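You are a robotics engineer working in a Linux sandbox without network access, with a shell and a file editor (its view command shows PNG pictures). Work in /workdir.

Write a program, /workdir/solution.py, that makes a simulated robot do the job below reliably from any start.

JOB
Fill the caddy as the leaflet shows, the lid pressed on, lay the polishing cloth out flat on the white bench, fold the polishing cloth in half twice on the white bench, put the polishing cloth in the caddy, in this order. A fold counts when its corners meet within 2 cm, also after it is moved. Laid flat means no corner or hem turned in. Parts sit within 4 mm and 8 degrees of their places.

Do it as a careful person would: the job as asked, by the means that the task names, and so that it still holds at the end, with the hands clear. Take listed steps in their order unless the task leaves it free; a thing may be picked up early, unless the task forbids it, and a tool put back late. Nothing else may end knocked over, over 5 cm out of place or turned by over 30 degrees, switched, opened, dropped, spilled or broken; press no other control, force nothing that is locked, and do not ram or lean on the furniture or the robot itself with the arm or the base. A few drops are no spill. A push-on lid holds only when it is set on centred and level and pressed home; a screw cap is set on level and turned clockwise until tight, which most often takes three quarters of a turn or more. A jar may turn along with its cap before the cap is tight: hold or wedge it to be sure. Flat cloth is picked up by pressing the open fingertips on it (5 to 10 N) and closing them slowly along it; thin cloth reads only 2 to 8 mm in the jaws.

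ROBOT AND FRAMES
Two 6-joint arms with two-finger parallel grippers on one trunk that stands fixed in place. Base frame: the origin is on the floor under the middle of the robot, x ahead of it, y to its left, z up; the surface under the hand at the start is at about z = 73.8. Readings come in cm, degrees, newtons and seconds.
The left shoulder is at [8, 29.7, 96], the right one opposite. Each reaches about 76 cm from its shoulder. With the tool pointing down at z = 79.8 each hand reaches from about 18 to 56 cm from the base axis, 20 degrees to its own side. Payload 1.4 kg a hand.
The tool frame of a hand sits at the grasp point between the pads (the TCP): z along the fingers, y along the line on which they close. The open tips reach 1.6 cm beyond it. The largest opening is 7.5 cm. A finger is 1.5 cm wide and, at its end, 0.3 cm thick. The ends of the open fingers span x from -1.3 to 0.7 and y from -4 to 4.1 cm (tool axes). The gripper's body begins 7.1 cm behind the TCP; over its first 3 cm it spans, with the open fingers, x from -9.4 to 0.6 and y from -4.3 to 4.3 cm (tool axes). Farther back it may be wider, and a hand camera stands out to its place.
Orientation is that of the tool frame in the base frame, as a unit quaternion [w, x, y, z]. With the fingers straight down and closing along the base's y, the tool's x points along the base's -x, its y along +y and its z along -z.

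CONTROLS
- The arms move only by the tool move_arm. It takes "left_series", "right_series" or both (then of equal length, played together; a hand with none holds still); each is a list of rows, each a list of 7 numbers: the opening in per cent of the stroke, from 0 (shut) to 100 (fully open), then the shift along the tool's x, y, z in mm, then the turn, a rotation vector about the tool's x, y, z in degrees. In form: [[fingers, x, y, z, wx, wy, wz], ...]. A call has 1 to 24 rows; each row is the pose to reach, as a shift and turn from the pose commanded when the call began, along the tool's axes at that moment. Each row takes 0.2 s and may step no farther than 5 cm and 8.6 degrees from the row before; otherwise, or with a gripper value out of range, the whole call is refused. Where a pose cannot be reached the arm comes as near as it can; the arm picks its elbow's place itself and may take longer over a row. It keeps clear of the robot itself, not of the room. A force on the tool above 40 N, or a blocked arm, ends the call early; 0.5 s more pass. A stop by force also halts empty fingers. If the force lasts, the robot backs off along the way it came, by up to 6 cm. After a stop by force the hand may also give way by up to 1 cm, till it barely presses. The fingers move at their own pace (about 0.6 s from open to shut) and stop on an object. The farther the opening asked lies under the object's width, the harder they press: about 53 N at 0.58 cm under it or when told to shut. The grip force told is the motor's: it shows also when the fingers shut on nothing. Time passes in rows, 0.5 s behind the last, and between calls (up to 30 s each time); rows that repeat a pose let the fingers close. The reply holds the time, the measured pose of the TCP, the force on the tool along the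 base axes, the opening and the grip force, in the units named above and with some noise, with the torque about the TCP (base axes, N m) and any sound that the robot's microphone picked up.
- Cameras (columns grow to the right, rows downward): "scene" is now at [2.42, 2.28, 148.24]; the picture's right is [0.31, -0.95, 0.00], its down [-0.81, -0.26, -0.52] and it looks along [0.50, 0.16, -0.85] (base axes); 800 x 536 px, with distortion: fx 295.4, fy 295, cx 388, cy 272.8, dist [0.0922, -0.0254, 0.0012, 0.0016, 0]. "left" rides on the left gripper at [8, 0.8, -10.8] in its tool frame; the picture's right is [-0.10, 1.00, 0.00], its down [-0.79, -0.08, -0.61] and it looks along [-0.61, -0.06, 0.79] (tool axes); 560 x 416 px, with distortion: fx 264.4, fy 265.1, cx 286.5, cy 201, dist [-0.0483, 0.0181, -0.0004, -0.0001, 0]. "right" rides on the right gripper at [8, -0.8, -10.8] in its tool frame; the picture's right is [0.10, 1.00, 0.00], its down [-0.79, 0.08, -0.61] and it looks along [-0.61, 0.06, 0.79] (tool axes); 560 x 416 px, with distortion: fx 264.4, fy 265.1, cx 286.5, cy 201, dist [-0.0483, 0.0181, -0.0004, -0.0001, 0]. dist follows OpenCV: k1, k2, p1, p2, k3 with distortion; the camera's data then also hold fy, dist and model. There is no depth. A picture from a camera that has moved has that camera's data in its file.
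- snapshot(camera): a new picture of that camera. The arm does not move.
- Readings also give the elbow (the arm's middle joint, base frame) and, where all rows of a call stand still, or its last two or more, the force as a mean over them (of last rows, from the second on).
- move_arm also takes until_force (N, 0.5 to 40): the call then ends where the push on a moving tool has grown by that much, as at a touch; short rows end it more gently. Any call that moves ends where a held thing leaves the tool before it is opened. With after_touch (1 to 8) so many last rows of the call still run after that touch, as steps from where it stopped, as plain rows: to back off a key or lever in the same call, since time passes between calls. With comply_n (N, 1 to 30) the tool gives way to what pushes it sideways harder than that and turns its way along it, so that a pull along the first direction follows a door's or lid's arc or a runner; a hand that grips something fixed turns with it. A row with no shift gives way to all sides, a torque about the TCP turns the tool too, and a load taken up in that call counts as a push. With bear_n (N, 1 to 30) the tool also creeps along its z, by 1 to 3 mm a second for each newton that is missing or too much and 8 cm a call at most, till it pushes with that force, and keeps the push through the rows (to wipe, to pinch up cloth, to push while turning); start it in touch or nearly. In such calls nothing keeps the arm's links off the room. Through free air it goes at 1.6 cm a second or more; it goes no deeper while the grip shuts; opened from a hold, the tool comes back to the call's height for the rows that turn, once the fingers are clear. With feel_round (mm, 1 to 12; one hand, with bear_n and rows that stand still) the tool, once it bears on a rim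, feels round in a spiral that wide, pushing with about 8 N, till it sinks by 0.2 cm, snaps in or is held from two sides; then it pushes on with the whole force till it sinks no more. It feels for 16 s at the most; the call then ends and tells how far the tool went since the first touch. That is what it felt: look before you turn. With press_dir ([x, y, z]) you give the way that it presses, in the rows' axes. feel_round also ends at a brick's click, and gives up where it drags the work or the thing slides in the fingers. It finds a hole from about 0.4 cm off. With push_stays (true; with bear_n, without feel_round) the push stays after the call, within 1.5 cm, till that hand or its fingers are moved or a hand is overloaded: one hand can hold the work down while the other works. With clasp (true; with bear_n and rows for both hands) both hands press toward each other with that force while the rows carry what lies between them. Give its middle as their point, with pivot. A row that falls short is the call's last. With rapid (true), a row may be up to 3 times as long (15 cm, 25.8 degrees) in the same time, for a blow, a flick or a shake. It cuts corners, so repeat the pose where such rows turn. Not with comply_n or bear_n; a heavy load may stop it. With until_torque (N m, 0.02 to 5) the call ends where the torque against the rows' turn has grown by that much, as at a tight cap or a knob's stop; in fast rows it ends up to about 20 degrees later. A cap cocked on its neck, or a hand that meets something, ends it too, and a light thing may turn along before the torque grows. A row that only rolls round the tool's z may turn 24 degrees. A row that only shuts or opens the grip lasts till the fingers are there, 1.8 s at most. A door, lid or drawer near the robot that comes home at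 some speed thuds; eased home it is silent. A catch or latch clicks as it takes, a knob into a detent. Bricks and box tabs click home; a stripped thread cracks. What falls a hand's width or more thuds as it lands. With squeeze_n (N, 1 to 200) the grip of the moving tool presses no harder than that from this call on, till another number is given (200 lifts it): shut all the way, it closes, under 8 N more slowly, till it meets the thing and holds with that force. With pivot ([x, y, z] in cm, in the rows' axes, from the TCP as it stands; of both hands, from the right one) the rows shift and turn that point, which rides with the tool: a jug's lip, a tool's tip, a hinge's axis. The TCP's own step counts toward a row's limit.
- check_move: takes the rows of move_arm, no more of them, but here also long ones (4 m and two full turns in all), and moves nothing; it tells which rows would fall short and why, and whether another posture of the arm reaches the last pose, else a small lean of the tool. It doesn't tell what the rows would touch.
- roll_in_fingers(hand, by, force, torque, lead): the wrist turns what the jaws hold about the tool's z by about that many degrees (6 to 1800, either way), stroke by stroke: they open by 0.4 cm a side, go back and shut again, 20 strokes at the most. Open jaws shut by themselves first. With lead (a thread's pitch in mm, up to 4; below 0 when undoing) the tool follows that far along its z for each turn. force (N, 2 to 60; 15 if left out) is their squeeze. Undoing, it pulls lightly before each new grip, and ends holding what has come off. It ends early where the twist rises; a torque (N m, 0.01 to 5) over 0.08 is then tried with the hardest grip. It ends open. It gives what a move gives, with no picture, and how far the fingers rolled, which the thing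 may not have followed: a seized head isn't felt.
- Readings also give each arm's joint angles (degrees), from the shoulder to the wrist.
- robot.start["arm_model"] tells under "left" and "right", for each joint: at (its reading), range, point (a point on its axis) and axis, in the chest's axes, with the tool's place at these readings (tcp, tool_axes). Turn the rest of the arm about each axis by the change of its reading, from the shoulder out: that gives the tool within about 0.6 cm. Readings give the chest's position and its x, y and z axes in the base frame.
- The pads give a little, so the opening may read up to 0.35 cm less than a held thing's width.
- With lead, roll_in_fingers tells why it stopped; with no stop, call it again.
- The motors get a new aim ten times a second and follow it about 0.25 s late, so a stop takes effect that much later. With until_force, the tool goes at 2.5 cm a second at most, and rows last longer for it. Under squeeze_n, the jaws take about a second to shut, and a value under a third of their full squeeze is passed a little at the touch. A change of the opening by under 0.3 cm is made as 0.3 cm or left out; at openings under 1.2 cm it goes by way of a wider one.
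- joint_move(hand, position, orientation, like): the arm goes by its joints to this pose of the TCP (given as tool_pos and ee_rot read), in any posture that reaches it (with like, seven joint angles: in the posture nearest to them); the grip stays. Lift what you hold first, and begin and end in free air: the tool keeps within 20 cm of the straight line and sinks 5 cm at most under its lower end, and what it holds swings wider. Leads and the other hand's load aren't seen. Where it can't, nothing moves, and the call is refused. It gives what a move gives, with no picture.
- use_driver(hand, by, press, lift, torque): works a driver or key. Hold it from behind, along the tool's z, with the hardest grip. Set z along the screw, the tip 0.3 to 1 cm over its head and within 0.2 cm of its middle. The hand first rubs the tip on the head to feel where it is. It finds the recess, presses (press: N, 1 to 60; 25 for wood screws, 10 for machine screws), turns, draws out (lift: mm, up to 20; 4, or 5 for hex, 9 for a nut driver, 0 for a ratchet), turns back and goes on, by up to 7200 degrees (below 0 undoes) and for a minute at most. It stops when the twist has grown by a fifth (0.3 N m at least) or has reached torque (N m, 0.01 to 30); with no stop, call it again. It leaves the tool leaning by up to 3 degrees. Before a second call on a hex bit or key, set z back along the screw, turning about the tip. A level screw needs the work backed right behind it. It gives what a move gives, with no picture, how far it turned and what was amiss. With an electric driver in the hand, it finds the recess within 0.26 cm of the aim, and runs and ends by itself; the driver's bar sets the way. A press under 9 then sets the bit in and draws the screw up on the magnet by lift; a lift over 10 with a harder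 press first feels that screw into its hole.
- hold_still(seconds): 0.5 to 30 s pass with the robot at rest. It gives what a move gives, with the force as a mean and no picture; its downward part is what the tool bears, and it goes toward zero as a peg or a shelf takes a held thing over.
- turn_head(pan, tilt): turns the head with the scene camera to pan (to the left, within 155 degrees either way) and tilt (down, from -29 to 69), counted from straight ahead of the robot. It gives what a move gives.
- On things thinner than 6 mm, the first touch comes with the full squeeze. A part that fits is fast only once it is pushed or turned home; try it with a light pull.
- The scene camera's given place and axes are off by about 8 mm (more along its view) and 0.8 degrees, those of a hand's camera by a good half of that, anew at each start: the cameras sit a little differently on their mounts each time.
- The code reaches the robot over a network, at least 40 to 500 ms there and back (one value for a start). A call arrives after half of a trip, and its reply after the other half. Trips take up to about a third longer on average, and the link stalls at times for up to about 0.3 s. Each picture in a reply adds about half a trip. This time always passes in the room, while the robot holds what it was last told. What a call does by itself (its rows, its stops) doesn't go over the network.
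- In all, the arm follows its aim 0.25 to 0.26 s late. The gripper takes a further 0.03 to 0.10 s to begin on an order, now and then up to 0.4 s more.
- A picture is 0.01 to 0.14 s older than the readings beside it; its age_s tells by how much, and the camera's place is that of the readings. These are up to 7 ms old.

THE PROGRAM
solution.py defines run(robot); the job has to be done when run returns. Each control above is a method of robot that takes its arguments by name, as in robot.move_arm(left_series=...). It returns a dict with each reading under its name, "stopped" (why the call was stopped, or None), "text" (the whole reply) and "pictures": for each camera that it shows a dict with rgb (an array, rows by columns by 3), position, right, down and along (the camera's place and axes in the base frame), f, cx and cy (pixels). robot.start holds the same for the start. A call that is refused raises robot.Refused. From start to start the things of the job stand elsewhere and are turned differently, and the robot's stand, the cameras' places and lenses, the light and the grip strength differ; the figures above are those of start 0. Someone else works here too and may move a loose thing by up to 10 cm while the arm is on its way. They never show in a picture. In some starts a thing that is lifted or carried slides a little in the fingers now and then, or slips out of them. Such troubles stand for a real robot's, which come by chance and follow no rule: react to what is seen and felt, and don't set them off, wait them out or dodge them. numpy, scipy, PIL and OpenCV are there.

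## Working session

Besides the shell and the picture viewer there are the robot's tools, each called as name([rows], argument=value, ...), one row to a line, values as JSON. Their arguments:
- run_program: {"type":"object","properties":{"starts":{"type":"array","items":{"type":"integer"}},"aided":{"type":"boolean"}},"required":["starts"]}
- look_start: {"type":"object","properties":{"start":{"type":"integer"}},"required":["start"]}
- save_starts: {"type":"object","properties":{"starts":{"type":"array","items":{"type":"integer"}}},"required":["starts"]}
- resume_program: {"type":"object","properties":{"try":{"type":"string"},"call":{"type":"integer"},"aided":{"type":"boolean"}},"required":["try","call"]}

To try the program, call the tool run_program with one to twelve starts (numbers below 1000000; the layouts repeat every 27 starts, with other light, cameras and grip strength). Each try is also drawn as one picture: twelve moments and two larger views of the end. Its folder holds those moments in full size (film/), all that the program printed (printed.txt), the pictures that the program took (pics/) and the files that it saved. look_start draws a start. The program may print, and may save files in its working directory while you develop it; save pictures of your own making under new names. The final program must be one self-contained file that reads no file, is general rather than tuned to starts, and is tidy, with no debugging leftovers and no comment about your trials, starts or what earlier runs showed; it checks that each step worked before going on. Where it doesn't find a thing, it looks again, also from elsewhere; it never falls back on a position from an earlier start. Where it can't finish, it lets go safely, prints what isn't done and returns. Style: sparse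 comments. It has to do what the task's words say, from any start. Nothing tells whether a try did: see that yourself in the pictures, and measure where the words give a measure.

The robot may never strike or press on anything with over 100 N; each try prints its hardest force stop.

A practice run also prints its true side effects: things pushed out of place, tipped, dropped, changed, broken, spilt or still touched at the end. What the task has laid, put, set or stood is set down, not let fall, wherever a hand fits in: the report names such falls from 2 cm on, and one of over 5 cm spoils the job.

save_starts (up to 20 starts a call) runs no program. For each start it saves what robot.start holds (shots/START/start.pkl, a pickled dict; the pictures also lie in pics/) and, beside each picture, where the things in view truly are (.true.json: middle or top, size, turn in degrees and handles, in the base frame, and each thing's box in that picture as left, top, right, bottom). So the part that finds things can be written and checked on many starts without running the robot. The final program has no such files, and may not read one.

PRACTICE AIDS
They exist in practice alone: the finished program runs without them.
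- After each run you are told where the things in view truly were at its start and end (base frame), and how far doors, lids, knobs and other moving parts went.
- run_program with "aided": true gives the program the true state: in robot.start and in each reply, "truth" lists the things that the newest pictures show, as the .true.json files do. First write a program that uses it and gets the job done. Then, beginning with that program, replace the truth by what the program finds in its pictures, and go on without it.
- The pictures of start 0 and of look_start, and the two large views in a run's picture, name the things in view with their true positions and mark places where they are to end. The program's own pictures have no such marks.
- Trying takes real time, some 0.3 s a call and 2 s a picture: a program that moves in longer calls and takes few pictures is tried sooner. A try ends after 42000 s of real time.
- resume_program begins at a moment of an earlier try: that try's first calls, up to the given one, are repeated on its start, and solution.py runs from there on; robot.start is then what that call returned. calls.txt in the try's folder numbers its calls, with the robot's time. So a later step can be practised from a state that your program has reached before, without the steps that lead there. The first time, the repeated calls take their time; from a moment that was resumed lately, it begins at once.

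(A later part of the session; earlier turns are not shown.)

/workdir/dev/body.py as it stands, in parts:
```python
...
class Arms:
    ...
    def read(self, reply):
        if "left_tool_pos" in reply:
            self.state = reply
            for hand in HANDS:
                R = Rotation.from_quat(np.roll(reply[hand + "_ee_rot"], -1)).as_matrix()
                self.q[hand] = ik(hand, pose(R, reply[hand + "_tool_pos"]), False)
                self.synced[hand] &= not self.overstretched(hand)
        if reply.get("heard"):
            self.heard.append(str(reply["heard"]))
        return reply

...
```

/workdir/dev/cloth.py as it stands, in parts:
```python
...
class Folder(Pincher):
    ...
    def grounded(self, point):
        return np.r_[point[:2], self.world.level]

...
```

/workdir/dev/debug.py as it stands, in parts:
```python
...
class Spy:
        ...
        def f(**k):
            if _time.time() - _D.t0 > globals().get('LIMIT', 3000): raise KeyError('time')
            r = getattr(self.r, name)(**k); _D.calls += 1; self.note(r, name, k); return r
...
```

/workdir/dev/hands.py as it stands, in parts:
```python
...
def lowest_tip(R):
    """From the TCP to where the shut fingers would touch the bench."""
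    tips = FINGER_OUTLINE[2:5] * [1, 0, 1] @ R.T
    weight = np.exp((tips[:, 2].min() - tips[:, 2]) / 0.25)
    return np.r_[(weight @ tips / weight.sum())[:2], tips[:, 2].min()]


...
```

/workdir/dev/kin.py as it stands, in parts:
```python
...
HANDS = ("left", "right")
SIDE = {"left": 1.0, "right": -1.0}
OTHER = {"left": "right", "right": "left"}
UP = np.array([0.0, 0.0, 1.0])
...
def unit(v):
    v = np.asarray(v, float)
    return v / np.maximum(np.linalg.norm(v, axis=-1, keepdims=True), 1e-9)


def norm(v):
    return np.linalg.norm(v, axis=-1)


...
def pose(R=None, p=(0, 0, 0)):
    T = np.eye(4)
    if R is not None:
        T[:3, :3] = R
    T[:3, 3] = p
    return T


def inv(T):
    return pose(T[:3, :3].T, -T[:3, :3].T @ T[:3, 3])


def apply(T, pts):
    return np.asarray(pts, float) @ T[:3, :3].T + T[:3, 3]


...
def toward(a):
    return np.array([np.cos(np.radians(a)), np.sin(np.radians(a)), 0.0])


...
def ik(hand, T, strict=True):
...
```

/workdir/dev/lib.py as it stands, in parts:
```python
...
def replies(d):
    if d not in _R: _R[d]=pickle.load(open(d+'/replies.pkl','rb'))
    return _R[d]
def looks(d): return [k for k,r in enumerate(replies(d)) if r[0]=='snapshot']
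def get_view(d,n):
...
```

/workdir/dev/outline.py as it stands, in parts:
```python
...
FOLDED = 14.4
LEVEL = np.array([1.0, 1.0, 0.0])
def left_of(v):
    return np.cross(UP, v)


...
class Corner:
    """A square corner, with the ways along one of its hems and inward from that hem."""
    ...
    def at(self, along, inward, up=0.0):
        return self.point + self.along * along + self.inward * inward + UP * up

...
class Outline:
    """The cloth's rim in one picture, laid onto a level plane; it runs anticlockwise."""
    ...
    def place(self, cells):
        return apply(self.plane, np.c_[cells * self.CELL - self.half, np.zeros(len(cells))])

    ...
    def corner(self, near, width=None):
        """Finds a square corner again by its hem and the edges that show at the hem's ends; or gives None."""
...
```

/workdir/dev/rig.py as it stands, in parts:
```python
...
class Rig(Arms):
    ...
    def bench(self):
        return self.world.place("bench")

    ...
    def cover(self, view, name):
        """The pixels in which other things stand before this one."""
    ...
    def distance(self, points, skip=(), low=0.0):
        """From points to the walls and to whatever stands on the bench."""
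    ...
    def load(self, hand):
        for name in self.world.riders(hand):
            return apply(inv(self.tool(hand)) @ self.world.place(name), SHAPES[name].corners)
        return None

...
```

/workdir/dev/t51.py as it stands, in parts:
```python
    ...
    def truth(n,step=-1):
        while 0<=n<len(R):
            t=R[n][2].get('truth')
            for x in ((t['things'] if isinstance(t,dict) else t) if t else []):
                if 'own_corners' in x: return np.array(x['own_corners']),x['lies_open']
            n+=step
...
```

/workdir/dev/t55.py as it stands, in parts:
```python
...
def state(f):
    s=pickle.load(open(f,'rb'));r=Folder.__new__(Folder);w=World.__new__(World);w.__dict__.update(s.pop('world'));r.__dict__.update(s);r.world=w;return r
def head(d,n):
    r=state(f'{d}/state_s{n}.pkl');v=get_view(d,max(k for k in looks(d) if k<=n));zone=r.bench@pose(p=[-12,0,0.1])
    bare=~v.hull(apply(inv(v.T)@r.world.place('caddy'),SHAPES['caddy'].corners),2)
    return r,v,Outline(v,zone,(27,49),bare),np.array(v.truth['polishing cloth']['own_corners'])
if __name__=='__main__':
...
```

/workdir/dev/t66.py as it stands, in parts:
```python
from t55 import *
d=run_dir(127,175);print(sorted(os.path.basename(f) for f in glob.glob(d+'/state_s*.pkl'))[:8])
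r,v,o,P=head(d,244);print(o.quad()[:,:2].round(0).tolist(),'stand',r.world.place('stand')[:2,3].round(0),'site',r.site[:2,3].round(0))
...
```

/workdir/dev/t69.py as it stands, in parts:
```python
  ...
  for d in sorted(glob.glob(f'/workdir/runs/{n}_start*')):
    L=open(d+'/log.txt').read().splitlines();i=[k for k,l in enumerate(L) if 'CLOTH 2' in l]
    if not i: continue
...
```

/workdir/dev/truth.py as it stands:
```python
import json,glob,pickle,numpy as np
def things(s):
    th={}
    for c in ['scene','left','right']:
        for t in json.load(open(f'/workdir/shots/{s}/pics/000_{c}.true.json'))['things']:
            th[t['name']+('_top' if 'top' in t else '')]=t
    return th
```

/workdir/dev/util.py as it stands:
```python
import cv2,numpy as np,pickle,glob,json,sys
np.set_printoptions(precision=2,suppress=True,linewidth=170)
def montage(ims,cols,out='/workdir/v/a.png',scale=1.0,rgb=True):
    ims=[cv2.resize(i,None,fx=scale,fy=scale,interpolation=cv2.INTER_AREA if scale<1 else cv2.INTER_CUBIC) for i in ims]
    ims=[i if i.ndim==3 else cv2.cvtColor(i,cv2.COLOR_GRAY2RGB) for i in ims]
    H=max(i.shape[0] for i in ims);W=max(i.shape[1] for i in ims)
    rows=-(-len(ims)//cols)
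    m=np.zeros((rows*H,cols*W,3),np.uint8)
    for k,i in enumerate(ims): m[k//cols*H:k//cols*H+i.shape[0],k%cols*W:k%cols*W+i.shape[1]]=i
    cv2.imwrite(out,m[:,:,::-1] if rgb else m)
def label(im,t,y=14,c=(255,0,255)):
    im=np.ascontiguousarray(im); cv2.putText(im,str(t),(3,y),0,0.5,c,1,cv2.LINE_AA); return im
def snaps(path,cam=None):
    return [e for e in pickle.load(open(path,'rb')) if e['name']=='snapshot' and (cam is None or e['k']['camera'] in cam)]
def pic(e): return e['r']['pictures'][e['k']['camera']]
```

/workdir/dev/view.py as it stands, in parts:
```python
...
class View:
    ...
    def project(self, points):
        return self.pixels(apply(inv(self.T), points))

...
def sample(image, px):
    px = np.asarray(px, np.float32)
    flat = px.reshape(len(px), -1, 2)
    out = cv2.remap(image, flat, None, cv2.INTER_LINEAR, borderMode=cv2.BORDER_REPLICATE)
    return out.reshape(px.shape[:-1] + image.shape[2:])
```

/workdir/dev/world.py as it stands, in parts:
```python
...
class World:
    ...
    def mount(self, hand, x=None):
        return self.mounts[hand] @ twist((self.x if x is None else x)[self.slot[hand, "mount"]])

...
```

View /workdir/v/a.png

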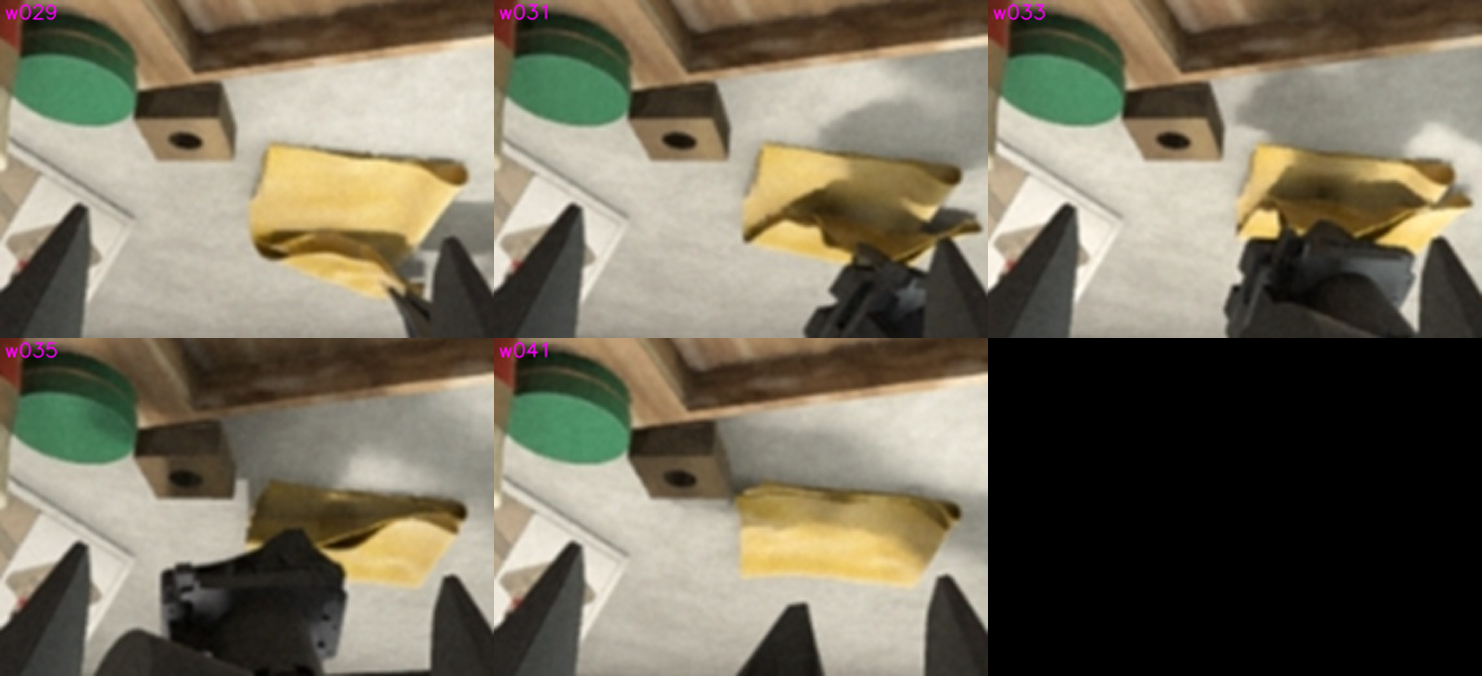

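```bash
cd /workdir/dev; cat t69.py t55.py; cat > t71.py <<'E'
from t55 import *
import re
R=[]
for n in sys.argv[1:]:
  for d in sorted(glob.glob(f'/workdir/runs/{int(n):03d}_start*')):
    L=open(d+'/log.txt').read().split('\n')
    for i,l in enumerate(L):
        if 'FOLD' in l and re.search(r' a1[01] ',l):
            T={}
            for m in L[i+1:]:
                if 'CLOTH' in m: break
                w=m.split()
                if len(w)>4 and w[2]=='T': T[w[4]]=(int(w[0]),m)
            if not all(k in T for k in('lift','down','off')): continue
            fs=[f for f in glob.glob(d+'/state_s*.pkl') if int(f.split('state_s')[1][:-4])<T['lift'][0]]
            r=state(max(fs,key=lambda f:int(f.split('state_s')[1][:-4])));out=[];rep=replies(d)
            try:
              for k in('lift','down'):
                v=get_view(d,T[k][0]);t=v.truth
                cad=[x for x in things(rep[max(j for j in looks(d) if j<T['lift'][0] and rep[j][1]['camera']=='scene')][2]['truth']).values()] if 0 else get_view(d,max(j for j in looks(d) if j<T['lift'][0] and rep[j][1]['camera']=='scene')).truth['caddy']['centre']
                P=np.array(t['polishing cloth']['own_corners'])+apply(r.world.place('caddy'),UP*1.5)-cad
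                tool=v.T@inv(r.world.mount(v.hand));Q=apply(inv(tool),P)
                if k=='lift': idx=np.argsort(norm(Q))[:2]
                out+=[*Q[idx].mean(0)]
                if k=='down': out+=[np.degrees(np.arcsin(-tool[2,0])),np.degrees(np.arcsin(tool[2,1]))]
            except KeyError: continue
            print(d[-12:],np.round(out,1),T['down'][1].split('] b')[1][:9]);R.append(out)
R=np.array(R);print(np.median(R,0).round(1),R.std(0).round(2),(R[:,3:6]-R[:,:3]).std(0).round(2))
E
python t71.py 127 128 129 130 131
```

```text
# second fold: error budget from the T lines
import glob,sys,re,numpy as np
np.set_printoptions(precision=1,suppress=True,linewidth=220)
def parse(l):
    tip=np.array(re.search(r'tip \[(.*?)\]',l).group(1).split(),float)
    return tip,{int(k):np.array(v.split(),float) for k,v in re.findall(r' (\d)\[(.*?)\]',l)},re.search(r' b (-?\d+)',l).group(1),int(l.split()[0])
rows=[]
for n in sys.argv[1:]:
  for d in sorted(glob.glob(f'/workdir/runs/{n}_start*')):
    L=open(d+'/log.txt').read().splitlines();i=[k for k,l in enumerate(L) if 'CLOTH 2' in l]
    if not i: continue
    T=[l for l in L[:i[0]] if ' T ' in l];F=[l for l in L[:i[0]] if 'FOLD' in l][-1].split()
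    (tl,Pl,_,nl),(td,Pd,b,nd),(to,Po,_,no)=map(parse,T[-3:])
    held=[k for k in Pl if k in Pd and k in Po];mate=[k for k in Pd if k not in Pl and k in Po]
    if len(held)!=2 or len(mate)!=2: print(d[-3:],'?');continue
    m=lambda P,ks:np.mean([P[k] for k in ks],0)
    row=np.r_[m(Pl,held)-tl,m(Pd,held)-td,td,m(Pd,mate)[:2],(m(Po,held)-m(Pd,held))[:2],(m(Po,held)-m(Po,mate))[:2]]
    if F[6]!='a3': rows.append(row)
    print(re.sub(r' +',' ',' '.join(map(str,[d[-3:],nl,nd,no,*F[4:7],'b'+b,'lift',row[:3],'down',row[3:6],'tip',row[6:9],'mate',row[9:11],'rel',row[11:13],'miss',row[13:]]))).replace('[ ','['))
print(np.median(rows,0));print(np.std(rows,0))
# head view of each corner of flat states, with lack and the true displacement
from lib import *
def state(f):
    s=pickle.load(open(f,'rb'));r=Folder.__new__(Folder);w=World.__new__(World);w.__dict__.update(s.pop('world'));r.__dict__.update(s);r.world=w;return r
def head(d,n):
    r=state(f'{d}/state_s{n}.pkl');v=get_view(d,max(k for k in looks(d) if k<=n));zone=r.bench@pose(p=[-12,0,0.1])
    bare=~v.hull(apply(inv(v.T)@r.world.place('caddy'),SHAPES['caddy'].corners),2)
    return r,v,Outline(v,zone,(27,49),bare),np.array(v.truth['polishing cloth']['own_corners'])
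if __name__=='__main__':
  rows=[]
  for d in sorted(glob.glob('/workdir/runs/%s_*'%sys.argv[1])):
    L=[l.split() for l in open(d+'/log.txt') if len(l.split())>3]
    for i,w in enumerate(L):
        if w[2]=='CLOTH' and w[3]=='0' and float(w[7])<1.3:
            ks=[]
            for x in L[i+1:]:
                if x[2]=='CLOTH': break
                if x[2]=='lack': ks.append((int(x[-1]),x[3]))
            if not ks: continue
            r,v,o,P=head(d,int(w[0]));C=[c for c,_ in o.hems()];idx=[np.argmin(norm(P-c.point)) for c in C]
            P=P+apply(r.world.place('caddy'),UP*1.5)-v.truth['caddy']['centre'];mid=np.array(v.truth['polishing cloth']['centre'])+P[0]-v.truth['polishing cloth']['own_corners'][0]
            for c,k in zip(C,idx): rows.append((21.0-norm((P[k]-mid)[:2]),P[k,2]-r.world.level,o.lack(c),[b for a,b in ks if a==k][:1],d[-3:],w[0],k,c.point[0]))
  rows.sort(key=lambda r:-r[0])
  for r in rows:
    if r[0]>1.3 or r[2]>0.85 or (r[3] and (r[3][0]=='None' or float(r[3][0])>0.85)): print('in %.1f z %.1f head %.1f close %s %s:%s c%d x%.0f'%(r[:3]+(''.join(r[3]),)+r[4:]))
  print(len(rows))
127_start171 [-5.8  0.7  4.  -1.1 -0.8  3.3 20.3 28.6]  28 l 0 0
127_start173 [-3.5 -1.6  0.9 -2.1 -0.7  0.5  0.1 39.9]  40 l 0 0
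127_start174 [-4.8 -0.3  0.7 -4.2 -0.1  0.4  9.1 40. ]  40 l 0 0
127_start177 [-4.7  0.4  1.6 -4.9 -0.6  1.6  8.9 40.2]  40 l 0 0
127_start178 [-3.2  0.   2.9 -3.4 -0.7  3.  18.3 39.8]  40 l 0 0
127_start181 [-3.6 -0.3  2.5 -3.4 -0.9  2.6 21.5 27.7]  28 l 0 0
127_start182 [-3.5 -0.6  2.4 -3.7 -0.3  2.1 19.1 39.3]  40 l 1 0
127_start183 [-3.8 -0.8  1.7 -3.9 -0.7  1.4 10.7 27.7]  28 l 0 0
127_start186 [-5.7  0.9  2.6  0.5 -1.8  2.7  9.1 39.9]  40 l 0 0
129_start196 [-3.5 -0.9  1.  -2.7 -0.1  0.2  9.8 25.1]  24 l 0 0
129_start198 [-2.7 -0.5  1.  -2.7  0.2  0.9 22.7 16.2]  16 l 0 0
129_start200 [-2.9  1.6  2.6 -2.8 -1.3  2.8 20.9 27.8]  28 l 0 0
129_start202 [-4.3 -0.6  1.1 -4.1 -0.1  0.7 10.5 31.9]  32 l 0 0
129_start205 [-3.5  0.6  2.2 -3.8  0.3  2.3 21.3 27.9]  28 l 0 0
129_start207 [-3.2  0.6  2.3 -3.7  0.2  2.2 21.5 27.8]  28 l 0 0
129_start211 [-2.2 -0.4  1.1 -3.1 -0.6  0.3 22.5 19.9]  20 l 0 0
129_start212 [-3.9 -0.2  2.1 -3.6 -0.4  2.  19.4 36. ]  36 l 0 0
129_start213 [-3.8 -0.8  1.6 -3.7 -0.7  1.7  9.5 36. ]  36 l 0 0
130_start202 [-4.4 -0.5  1.2 -4.2 -0.1  0.8 11.1 23.8]  24 l 0 0
131_start202 [-4.2 -0.6  1.1 -4.  -0.3  0.6 10.4 32.4]  32 l 0 0
[-3.7 -0.3  1.6 -3.6 -0.5  1.7 14.7 30.3] [0.89 0.74 0.84 1.19 0.5  0.97 6.37 7.1 ] [1.69 1.02 0.31]
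```

```bash
cd /workdir/dev; cat > t72.py <<'E'
from t55 import *
import re
# zoomed, contrast-stretched views of the corners after a step: t72.py kind runs
ims=[]
for n in sys.argv[2:]:
  for d in sorted(glob.glob(f'/workdir/runs/{int(n):03d}_start*')):
    L=open(d+'/log.txt').read().split('\n');kind=None;first=False
    for l in L:
        w=l.split()
        if 'FOLD' in l: kind='1' if ' tow ' in l else 's' if ' a0 ' in l else '2';first=True
        hit=len(w)>4 and w[2]=='T' and w[4]=='off' and kind==sys.argv[1]
        if sys.argv[1]=='b' and kind=='s' and first and len(w)>3 and w[2]=='corner': hit=True;first=False
        if hit:
            c=int(w[0]);rep=replies(d);v=get_view(d,c)
            if 'polishing cloth' not in v.truth: continue
            r=state(max([f for f in glob.glob(d+'/state_s*.pkl') if int(f.split('state_s')[1][:-4])<c],key=lambda f:int(f.split('state_s')[1][:-4])))
            cad=get_view(d,max(j for j in looks(d) if j<c and rep[j][1]['camera']=='scene')).truth['caddy']['centre']
            P=np.array(v.truth['polishing cloth']['own_corners'])+apply(r.world.place('caddy'),UP*1.5)-cad
            if kind=='1': P=P[np.argsort(norm(P-v.T[:3,3]))[:2]]
            px=v.project(P);m=px.mean(0);im=cv2.getRectSubPix(v.rgb,(150,120),tuple(m.tolist()))
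            im=cv2.resize(im,None,fx=2,fy=2,interpolation=cv2.INTER_CUBIC)
            for p in px: cv2.circle(im,tuple(((p-m+[75,60])*2).astype(int).tolist()),2,(0,0,255),-1)
            ims.append(label(np.ascontiguousarray(im[::-1,::-1]),f'{d[-3:]}:{c} {spatial.distance.pdist(P[:,:2]).max():.1f}'))
montage(ims,6,scale=1)
E
python t72.py b 127 129
```

```text
(no output)
```

View /workdir/v/a.png

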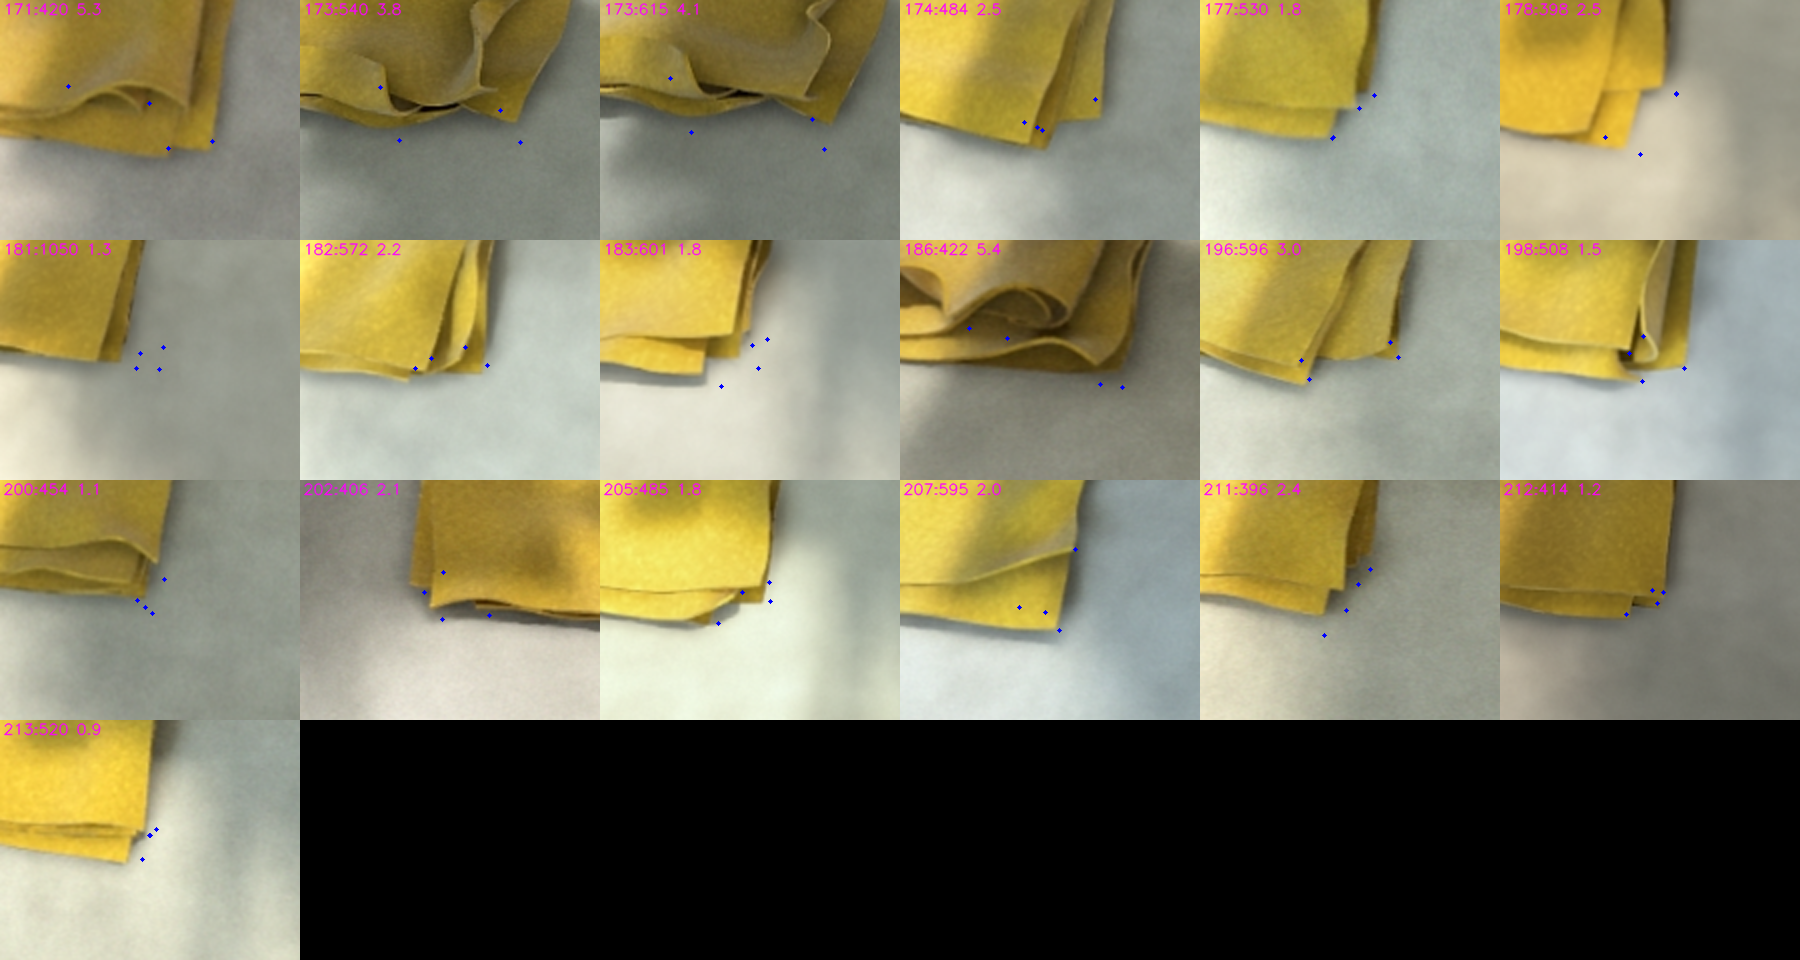

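```bash
cd /workdir/dev; cat > t73.py <<'E'
from t55 import *
import re
R={h:[] for h in HANDS}
f=lambda v:' '.join('%4.1f'%x for x in v)
for n in sys.argv[1:]:
  for d in sorted(glob.glob(f'/workdir/runs/{int(n):03d}_start*')):
    L=open(d+'/log.txt').read().split('\n')
    for i,l in enumerate(L):
        if 'FOLD' in l and ' tow ' in l:
            T={};sw={h:[] for h in HANDS}
            for m in L[i+1:]:
                if 'CLOTH' in m: break
                w=m.split()
                if len(w)>4 and w[2]=='T': T[w[4]]=int(w[0])
                if len(w)>4 and w[2]=='sweep': sw[w[3]].append(w[6][:3])
            if 'off' not in T: continue
            r=state(max([f for f in glob.glob(d+'/state_s*.pkl') if int(f.split('state_s')[1][:-4])<T['down']+12],key=lambda f:int(f.split('state_s')[1][:-4])));rep=replies(d)
            cad=get_view(d,max(j for j in looks(d) if j<T['down'] and rep[j][1]['camera']=='scene')).truth['caddy']['centre']
            P,Q=[np.array(get_view(d,T[k]).truth['polishing cloth']['own_corners'])+apply(r.world.place('caddy'),UP*1.5)-cad for k in('down','off')]
            st=[x[2] for x in rep[:T['down']] if 'left_tool_pos' in x[2]][-1];I={}
            for h in HANDS:
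                q=ik(h,pose(Rotation.from_quat(np.roll(st[h+'_ee_rot'],-1)).as_matrix(),st[h+'_tool_pos']),False);tool=r.world.tool(h,q);tip=tool[:3,3]+lowest_tip(tool[:3,:3])
                a,b=sorted(np.argsort(norm(P-tip))[:2],key=lambda k:P[k,2]);I[h]=a,b,tip,tool
            for h in HANDS:
                a,b,tip,tool=I[h];al=unit((P[I[OTHER[h]][0]]-P[a])*LEVEL);A=np.array([al,-SIDE[h]*left_of(al),UP])
                row=np.r_[A@(P[b]-tip),(A@(tip-P[a]))[:2],P[a,2]-r.world.level,(A@(Q[b]-P[b]-Q[a]+P[a]))[:2],(A@(Q[b]-Q[a]))[:2],Q[b,2]-r.world.level]
                R[h].append(row);print(d[-3:],h[0],re.search(h[0]+r' t(\d+)',l).group(1).ljust(2),'held',f(row[:3]),'tip',f(row[3:6]),'rel',f(row[6:8]),'miss',f(row[8:]),'c%d'%b,','.join(sw[h]))
for h in HANDS: print(h,f(np.median(R[h],0)),'|',f(np.std(R[h],0)))
E
python t73.py 127 129
```

```text
171 l 12 held -2.5 -0.9  1.5 tip  3.8  2.2  1.3 rel -0.2 -1.4 miss  1.1 -0.1  1.9 c1 1.3
171 r 24 held -2.9 -0.4  0.9 tip  2.2  2.2  0.1 rel -0.0 -0.8 miss -0.7  1.0  0.9 c2 1.2
173 l 12 held -1.9  1.5 -0.1 tip  1.6 -0.5  1.7 rel  0.4 -0.1 miss  0.1  0.9  3.7 c0 0.0,1.5
173 r 24 held -2.4  2.0 -0.4 tip  2.4  2.3  1.2 rel -0.6 -2.6 miss -0.6  1.7  1.7 c3 0.2,0.0,0.0,0.0
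174 l 12 held -2.2 -2.1  1.7 tip  2.9  2.8  2.0 rel  0.2 -2.0 miss  0.9 -1.3  0.4 c0 0.0,0.0,0.7
174 r 24 held -2.2 -0.7  1.3 tip  1.5  3.2  1.5 rel -0.5 -1.3 miss -1.2  1.3  0.1 c1 0.1,0.4,0.4
177 l 12 held -1.8 -0.7  1.6 tip  2.9  1.5  0.9 rel -0.3 -1.1 miss  0.9 -0.3  1.5 c1 0.0,0.0,1.6
177 r 24 held -3.0 -0.3  1.3 tip  1.5  1.9  1.1 rel -0.1 -0.9 miss -1.6  0.8  0.3 c2 1.2
178 l 24 held  0.5  0.2  2.4 tip  2.2  0.8  0.1 rel -0.4 -3.1 miss  2.3 -2.0  0.6 c1 1.7
178 r 24 held -3.3  0.2  1.4 tip  1.2  1.8  1.5 rel  0.3 -1.4 miss -1.9  0.6  0.4 c0 1.6
181 l 24 held -1.1  0.6  1.0 tip  3.1  0.5  0.2 rel -0.4 -1.5 miss  1.5 -0.4  0.6 c0 0.0,0.5,1.3
181 r 12 held -3.2  0.2  2.6 tip  2.7  2.5  0.1 rel -0.2 -2.6 miss -0.6  0.1  0.6 c3 0.0,1.4
182 l 24 held -2.9 -2.4 -0.3 tip  1.9  0.2  1.8 rel -0.1  0.7 miss -1.1 -1.5  1.1 c1 0.1,0.0,0.0,0.0
182 r 12 held -1.0 -0.1  1.9 tip  2.0  2.7  1.6 rel -0.7 -2.1 miss  0.2  0.5  1.7 c3 1.2
183 l 24 held -1.4  0.5  1.1 tip  2.5  0.8  1.5 rel  0.1 -0.0 miss  1.2  1.3  2.5 c1 0.5,0.7
183 r 12 held -2.4 -0.2  2.5 tip  1.6  1.4  1.5 rel -0.1 -1.6 miss -1.0 -0.4  1.7 c2 0.3,1.3
186 l 12 held -1.5  0.1  1.2 tip  3.3  0.9  0.2 rel -0.5 -1.3 miss  1.3 -0.3  0.3 c1 0.7,0.7
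186 r 24 held -2.8  1.3  1.6 tip  2.6  2.4  1.2 rel -0.3 -3.3 miss -0.5  0.4  1.1 c0 1.5
196 l 12 held -2.6 -1.1  1.3 tip  3.5  2.1  0.1 rel  0.1 -1.9 miss  0.9 -1.0  0.4 c2 0.9
196 r 24 held -2.9 -0.0  1.2 tip  2.5  2.6  0.5 rel  0.0 -2.2 miss -0.4  0.3  1.4 c1 1.4
198 l 12 held -2.2 -0.7  0.3 tip  2.3  1.8  1.9 rel -0.1  0.4 miss -0.1  1.5  1.9 c0 0.5,0.0,0.0,0.0
198 r 24 held -1.6  1.0  0.4 tip  1.9  2.1  0.1 rel -0.1 -1.9 miss  0.2  1.2  2.3 c3 0.0,0.0,0.5,0.6
200 l 12 held -2.4  0.9  1.4 tip  3.5  0.2  1.0 rel -0.3 -1.2 miss  0.8 -0.1  1.2 c1 1.3
200 r 24 held -1.8  0.7  1.9 tip  1.8  1.7  1.4 rel  0.0 -2.3 miss  0.1  0.1  1.0 c2 1.5
202 l 12 held -2.5 -1.2  0.9 tip  3.2  2.2  0.5 rel -0.1 -1.2 miss  0.7 -0.2  0.3 c1 0.5,0.5,0.8
202 r 24 held -2.7 -1.0  1.4 tip  1.5  1.4  2.0 rel -0.1 -0.7 miss -1.4 -0.3  1.6 c2 1.4
205 l 12 held -1.5 -1.0  0.7 tip  2.8  1.2  0.1 rel -0.4 -0.0 miss  0.9  0.2  0.5 c1 0.5,0.6,0.7
205 r 24 held -3.3  0.0  0.9 tip  2.5  2.1  1.3 rel -0.1 -0.9 miss -0.9  1.3  0.2 c2 1.0
207 l 12 held -3.0  0.6  2.0 tip  2.6  1.8  0.0 rel -0.2 -2.6 miss -0.6 -0.3  1.1 c0 1.1
207 r 24 held -2.3 -0.4  1.2 tip  2.3  2.0  2.1 rel  0.2 -0.9 miss  0.3  0.6  1.3 c1 1.5
211 l 12 held -2.5  0.7  1.2 tip  2.7  0.5  1.2 rel -0.0 -1.1 miss  0.2  0.0  1.0 c1 1.3
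211 r 24 held -3.3  0.5  1.3 tip  2.4  2.0  1.1 rel  0.2 -2.2 miss -0.7  0.2  0.8 c2 1.7
212 l 12 held -2.4 -0.6  1.4 tip  2.9  1.9  1.7 rel -0.3 -0.7 miss  0.2  0.6  0.6 c1 1.4
212 r 24 held -2.2 -0.4  1.1 tip  2.7  1.6  0.1 rel -0.0 -1.1 miss  0.5  0.1  0.7 c0 1.4
213 l 24 held -1.8  0.2  1.1 tip  3.1  0.3  1.2 rel -0.3 -1.3 miss  1.0 -0.7  1.5 c1 0.0,0.0,0.0,0.0
213 r 12 held -3.0  0.8 -0.3 tip  2.2  1.8  1.9 rel  0.2 -1.4 miss -0.6  1.2  2.0 c2 0.0,0.4,0.1,0.0
left -2.2 -0.3  1.2  2.9  1.1  1.1 -0.2 -1.2  0.9 -0.2  1.1 |  0.8  1.0  0.6  0.6  0.9  0.7  0.2  1.0  0.8  0.9  0.9
right -2.7  0.0  1.3  2.2  2.0  1.2 -0.1 -1.5 -0.6  0.6  1.1 |  0.6  0.7  0.8  0.5  0.5  0.7  0.3  0.7  0.6  0.6  0.6
```

```bash
cd /workdir/dev; cat > t74.py <<'E'
from t55 import *
import re
def samples(kindw,runs):
 for n in runs:
  for d in sorted(glob.glob(f'/workdir/runs/{int(n):03d}_start*')):
    L=open(d+'/log.txt').read().split('\n');kind=None;first=False
    for l in L:
        w=l.split()
        if 'FOLD' in l: kind='1' if ' tow ' in l else 's' if ' a0 ' in l else '2';first=True;F=l
        if kind=='s' and first and len(w)>3 and w[2]=='corner':
            first=False;c=int(w[0]);rep=replies(d);v=get_view(d,c)
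            if 'polishing cloth' not in v.truth: continue
            r=state(max([f for f in glob.glob(d+'/state_s*.pkl') if int(f.split('state_s')[1][:-4])<c],key=lambda f:int(f.split('state_s')[1][:-4])))
            cad=get_view(d,max(j for j in looks(d) if j<c and rep[j][1]['camera']=='scene')).truth['caddy']['centre']
            P=np.array(v.truth['polishing cloth']['own_corners'])+apply(r.world.place('caddy'),UP*1.5)-cad
            inw=toward(float(re.search(r' in (-?\d+)',F).group(1)));al=left_of(inw);al*=np.sign(al@(np.array(v.truth['polishing cloth']['centre'])-P.mean(0)))
            near=Corner(r.grounded(P.mean(0))+UP*.15,al,inw)
            o=Outline(v,pose(r.bench[:3,:3],near.point),(20,20),~r.cover(v,'bench'));yield d[-3:],v,o.corner(near,FOLDED),P
if __name__=='__main__':
  S=list(samples('b',sys.argv[1:]));pickle.dump([(n,v.__dict__,c.__dict__,P) for n,v,c,P in S],open('/tmp/S.pkl','wb'));print(len(S))
E
python t74.py 127 129; sed -n 5,20p view.py; cat > t75.py <<'E'
from lib import *
def obj(C,d): o=C.__new__(C);o.__dict__.update(d);return o
ims=[]
for n,v,c,P in pickle.load(open('/tmp/S.pkl','rb')):
    v=obj(View,v);c=obj(Corner,c);g=0.05
    u,w=np.meshgrid(np.arange(-1.5,8,g),np.arange(-1.5,6.5,g),indexing='ij')
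    px=v.project(c.at(u[...,None],w[...,None],0.5));rgb=sample(v.rgb,px)
    shade=np.log(sample(np.float32(v.rgb).sum(2),px)+20)
    fine=ndimage.gaussian_filter(shade,1.2,order=(0,1))-ndimage.gaussian_filter(shade,(1.2,4),order=(0,1))
    best=0
    for a in range(-24,25,8):
        k=np.zeros((31,31),np.float32);k[:,15]=1;k=ndimage.rotate(k,a,reshape=False,order=1);best=np.maximum(best,np.abs(cv2.filter2D(fine,-1,k/k.sum())))
    noise=np.median(best[(u>3)&(w>3)]);best/=noise
    im=np.uint8(np.dstack([np.clip(best*25,0,255)]*3));im[best>4,0]=255
    Q=(P-c.point)@np.array([c.along,c.inward]).T;Q-=Q.min(0)
    for q in Q: cv2.circle(im,tuple(((q[::-1]+1.5)/g).astype(int).tolist()),2,(0,255,255),-1)
    ims.append(label(np.hstack([rgb,im])[::-1].copy(),'%s %.1f %.1f n%.1f'%(n,*np.ptp(Q,axis=0),noise*1e4)))
montage(ims,5,scale=1.15)
E
python t75.py
```

```text
19
class View:
    """A picture with its camera; T takes camera axes to the frame in use."""

    def __init__(self, picture):
        self.rgb = np.asarray(picture["rgb"])
        self.height, self.width = self.rgb.shape[:2]
        self.focal = np.array([picture["f"], picture.get("fy", picture["f"])])
        self.centre = np.array([picture["cx"], picture["cy"]])
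        self.dist = np.asarray(picture.get("dist", np.zeros(5)), float)
        u, _, vt = np.linalg.svd(np.column_stack([picture[k] for k in ("right", "down", "along")]))
        self.told = pose(u @ vt, picture["position"])
        self.T = self.told.copy()
        self.clear = np.ones((self.height, self.width), bool)
        self.smooth = cv2.GaussianBlur(self.rgb.astype(np.float32), (0, 0), 0.6)

    def pixels(self, local):
```

View /workdir/v/a.png

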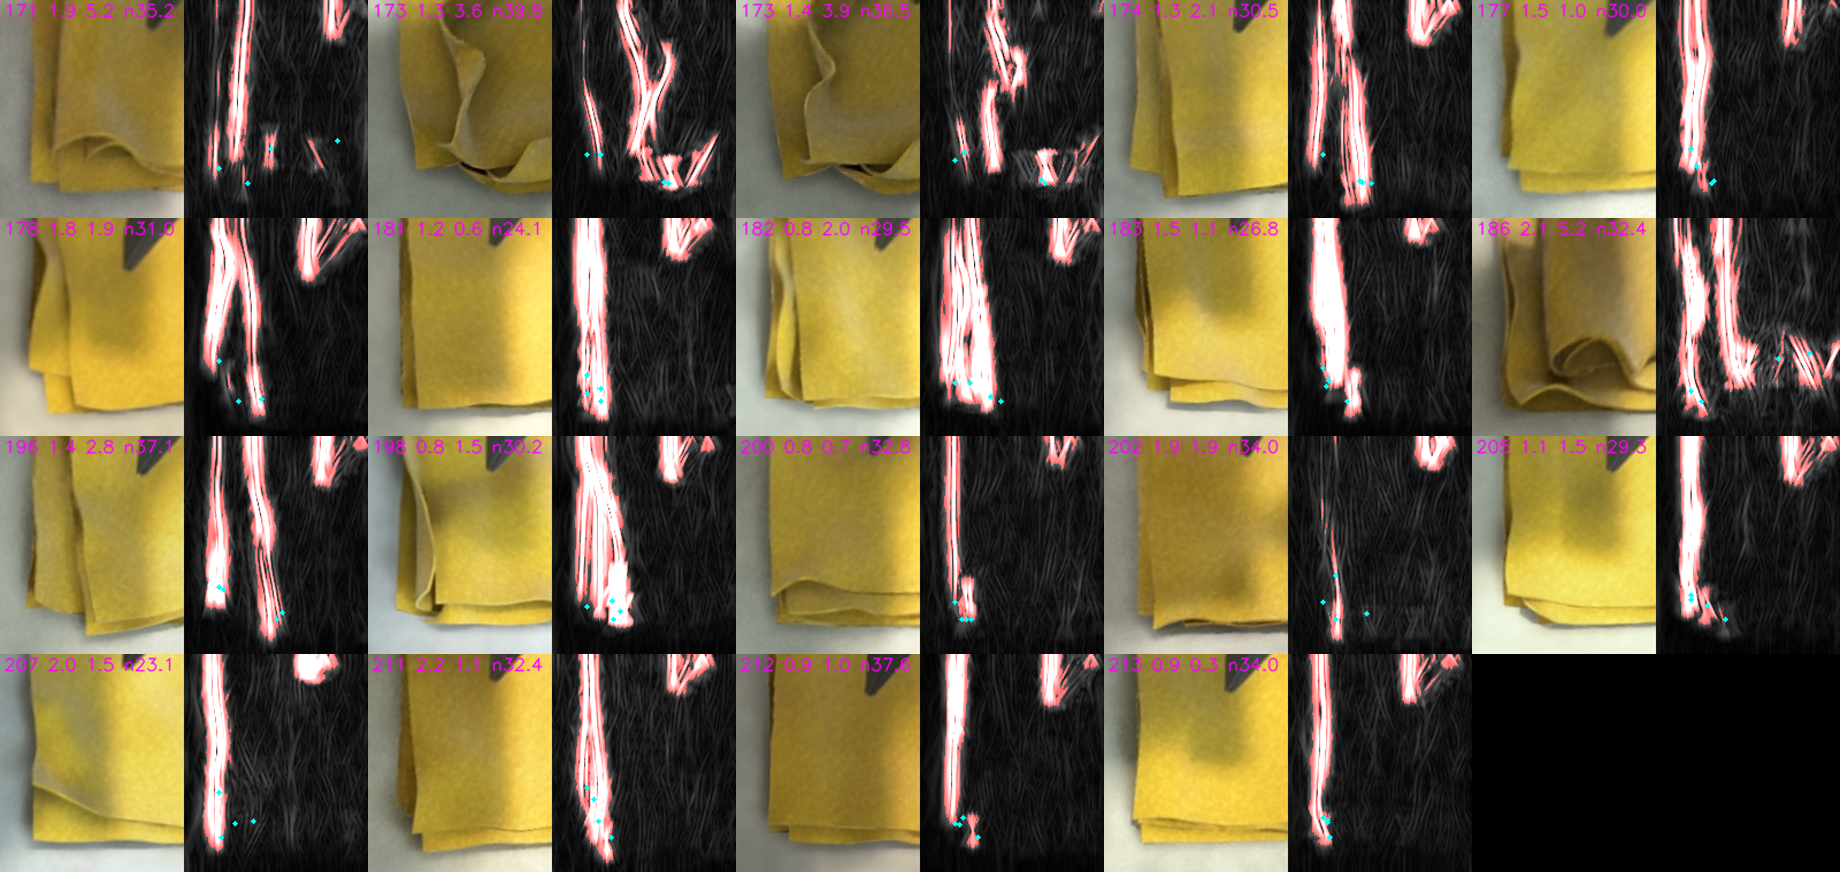

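```bash
cd /workdir/dev; cat > t76.py <<'E'
from t55 import *
import re
f=lambda v:' '.join('%4.1f'%x for x in v)
for n in sys.argv[1:]:
  for d in sorted(glob.glob(f'/workdir/runs/{int(n):03d}_start*')):
    L=open(d+'/log.txt').read().split('\n');rep=replies(d)
    def T(c):
        t=rep[c][2]['truth'];return [x for x in (t['things'] if isinstance(t,dict) else t) if x['name']=='polishing cloth'][0]
    for i,l in enumerate(L):
        if 'FOLD' in l and ' a0 ' in l:
            S=[];g=[]
            for m in L[i+1:]:
                if 'CLOTH' in m or 'FOLD' in m: break
                w=m.split()
                if len(w)>4 and w[2]=='T': S.append((w[4],int(w[0])))
                if len(w)>4 and w[2]=='corner' and not S: S.append(('bef',int(w[0])))
                if len(w)>4 and w[2]=='sweep': g.append(w[5]+'/'+w[6][:3])
            if not S: continue
            P=np.array(T(S[0][1])['own_corners'])
            if spatial.distance.pdist(P[:,:2]).max()>2.6: continue
            inw=toward(float(re.search(r' in (-?\d+)',l).group(1)));al=left_of(inw);al*=np.sign(al@(np.array(T(S[0][1])['centre'])-P.mean(0)));A=np.array([al,inw]);o=np.argsort(P[:,2])
            out=[d[-3:],l.split()[5],' '.join(g),' '.join('%s %.1f'%(k[0],spatial.distance.pdist(np.array(T(c)['own_corners'])[:,:2 if k in('bef','off') else 3]).max()) for k,c in S),'|',*[f(A@(P[k]-P[o[0]]))+';' for k in o[1:]]]
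            if S[-1][0]=='off':
                m=[x for x in L if x.split()[:1]==[str(S[-1][1])] and ' off ' in x][0];Q={int(k):np.array(v.split(),float) for k,v in re.findall(r' (\d)\[(.*?)\]',m)}
                if len(Q)==4: out+=['>',*[f((Q[k]-Q[o[0]])[:2])+';' for k in o[1:]]]
            print(*out)
E
python t76.py 120 121 122 123 124 125 126 127 128 129 2>&1 | tail -n 25
```

```text
149 t0 0.48/2.4 b 1.7 u 3.4 l 3.3 l 3.1 d 3.2 o 2.6 | -0.6  0.2; -0.3  0.3;  1.0 -0.4; >  0.8 -0.7;  1.2 -0.8;  2.2 -1.5;
174 t12 0.47/3.3 b 2.5 u 1.4 l 1.6 l 1.6 d 1.6 o 1.6 | -0.1  0.1;  1.1 -1.6; -0.1  0.5; >  0.1  0.0;  0.5 -1.5;  0.2  0.0;
177 t12 0.48/2.9 b 1.8 u 1.6 l 1.5 l 1.4 d 1.4 o 1.3 |  1.4 -1.0; -0.1 -0.1;  0.6 -0.7; >  1.0 -1.0;  0.0  0.0;  1.0 -0.7;
178 t0 0.54/2.7 b 2.5 u 2.5 l 2.4 l 2.4 d 2.5 o 2.4 |  1.8 -0.9;  1.8 -0.9;  0.1  1.0; >  1.3 -1.0;  2.1 -1.3;  0.8  0.4;
181 t12 0.49/2.6 b 1.3 u 1.5 l 1.2 l 1.0 d 1.1 o 0.5 | -0.8 -0.0; -0.6  0.6; -1.2  0.6; > -0.2 -0.5;  0.1 -0.2;  0.0 -0.3;
182 t12 0.46/2.8 b 2.2 u 2.2 l 2.2 l 2.4 d 1.9 o 1.2 | -0.8  2.0;  0.0  0.7; -0.6  1.6; >  0.6  0.8;  0.4 -0.4;  0.7  0.2;
183 t0 0.44/3.3 b 1.8 u 1.7 l 4.5 l 4.7 d 4.9 o 2.8 |  0.8 -0.2; -0.7  0.9;  0.2  0.1; > -0.8  1.4; -0.4  0.3;  0.5 -1.1;
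198 t0 0.49/2.2 b 1.5 u 2.6 l 3.9 l 3.9 d 4.1 o 3.2 | -0.6  1.2; -0.2  1.5;  0.2  1.1; > -1.0  2.8;  0.0  1.0;  0.2 -0.2;
200 t12 0.49/2.3 b 1.1 u 2.3 l 2.3 l 2.2 d 2.0 o 1.7 | -0.0  0.2;  0.8 -0.3; -0.0  0.4; >  0.5 -0.1;  1.5 -0.9;  0.7 -0.3;
202 t12 0.45/2.4 b 2.1 u 2.3 l 2.3 l 2.4 d 2.5 o 2.4 | -1.9 -0.0; -1.1 -0.6; -1.6  1.4; > -2.2  1.0; -1.3 -0.1; -1.9  1.2;
205 t0 0.49/2.4 b 1.8 u 2.7 l 2.8 l 2.7 d 2.8 o 2.5 | -0.9  1.5;  0.2 -0.0; -0.2  0.7; > -0.3  1.1;  1.3 -0.8;  0.5  0.0;
207 t12 0.50/3.5 b 2.0 u 2.3 l 2.4 l 2.3 d 2.4 o 2.0 | -0.1 -0.8; -0.7 -1.4;  1.3 -1.5; >  0.1 -0.5; -0.8 -1.0;  1.0 -1.8;
211 t12 6.99/0.8 1.22/0.9 b 2.4 u 1.6 u 2.2 l 1.6 l 29.9 d 31.5 o 32.0 | -0.5  0.3; -2.2  1.0; -1.4  0.4;
212 t12 0.48/3.0 b 1.2 u 1.2 l 1.4 l 1.4 d 1.3 o 1.1 |  0.3  0.2; -0.6  0.8;  0.1 -0.2; >  0.6 -0.1; -0.1  0.7;  0.4  0.3;
213 t0 0.48/2.7 b 0.9 u 1.5 l 1.4 l 1.3 d 1.4 o 1.1 | -0.8  0.1; -0.1  0.0;  0.1 -0.2; > -0.3  0.0;  0.4 -0.1;  0.7 -0.4;
```

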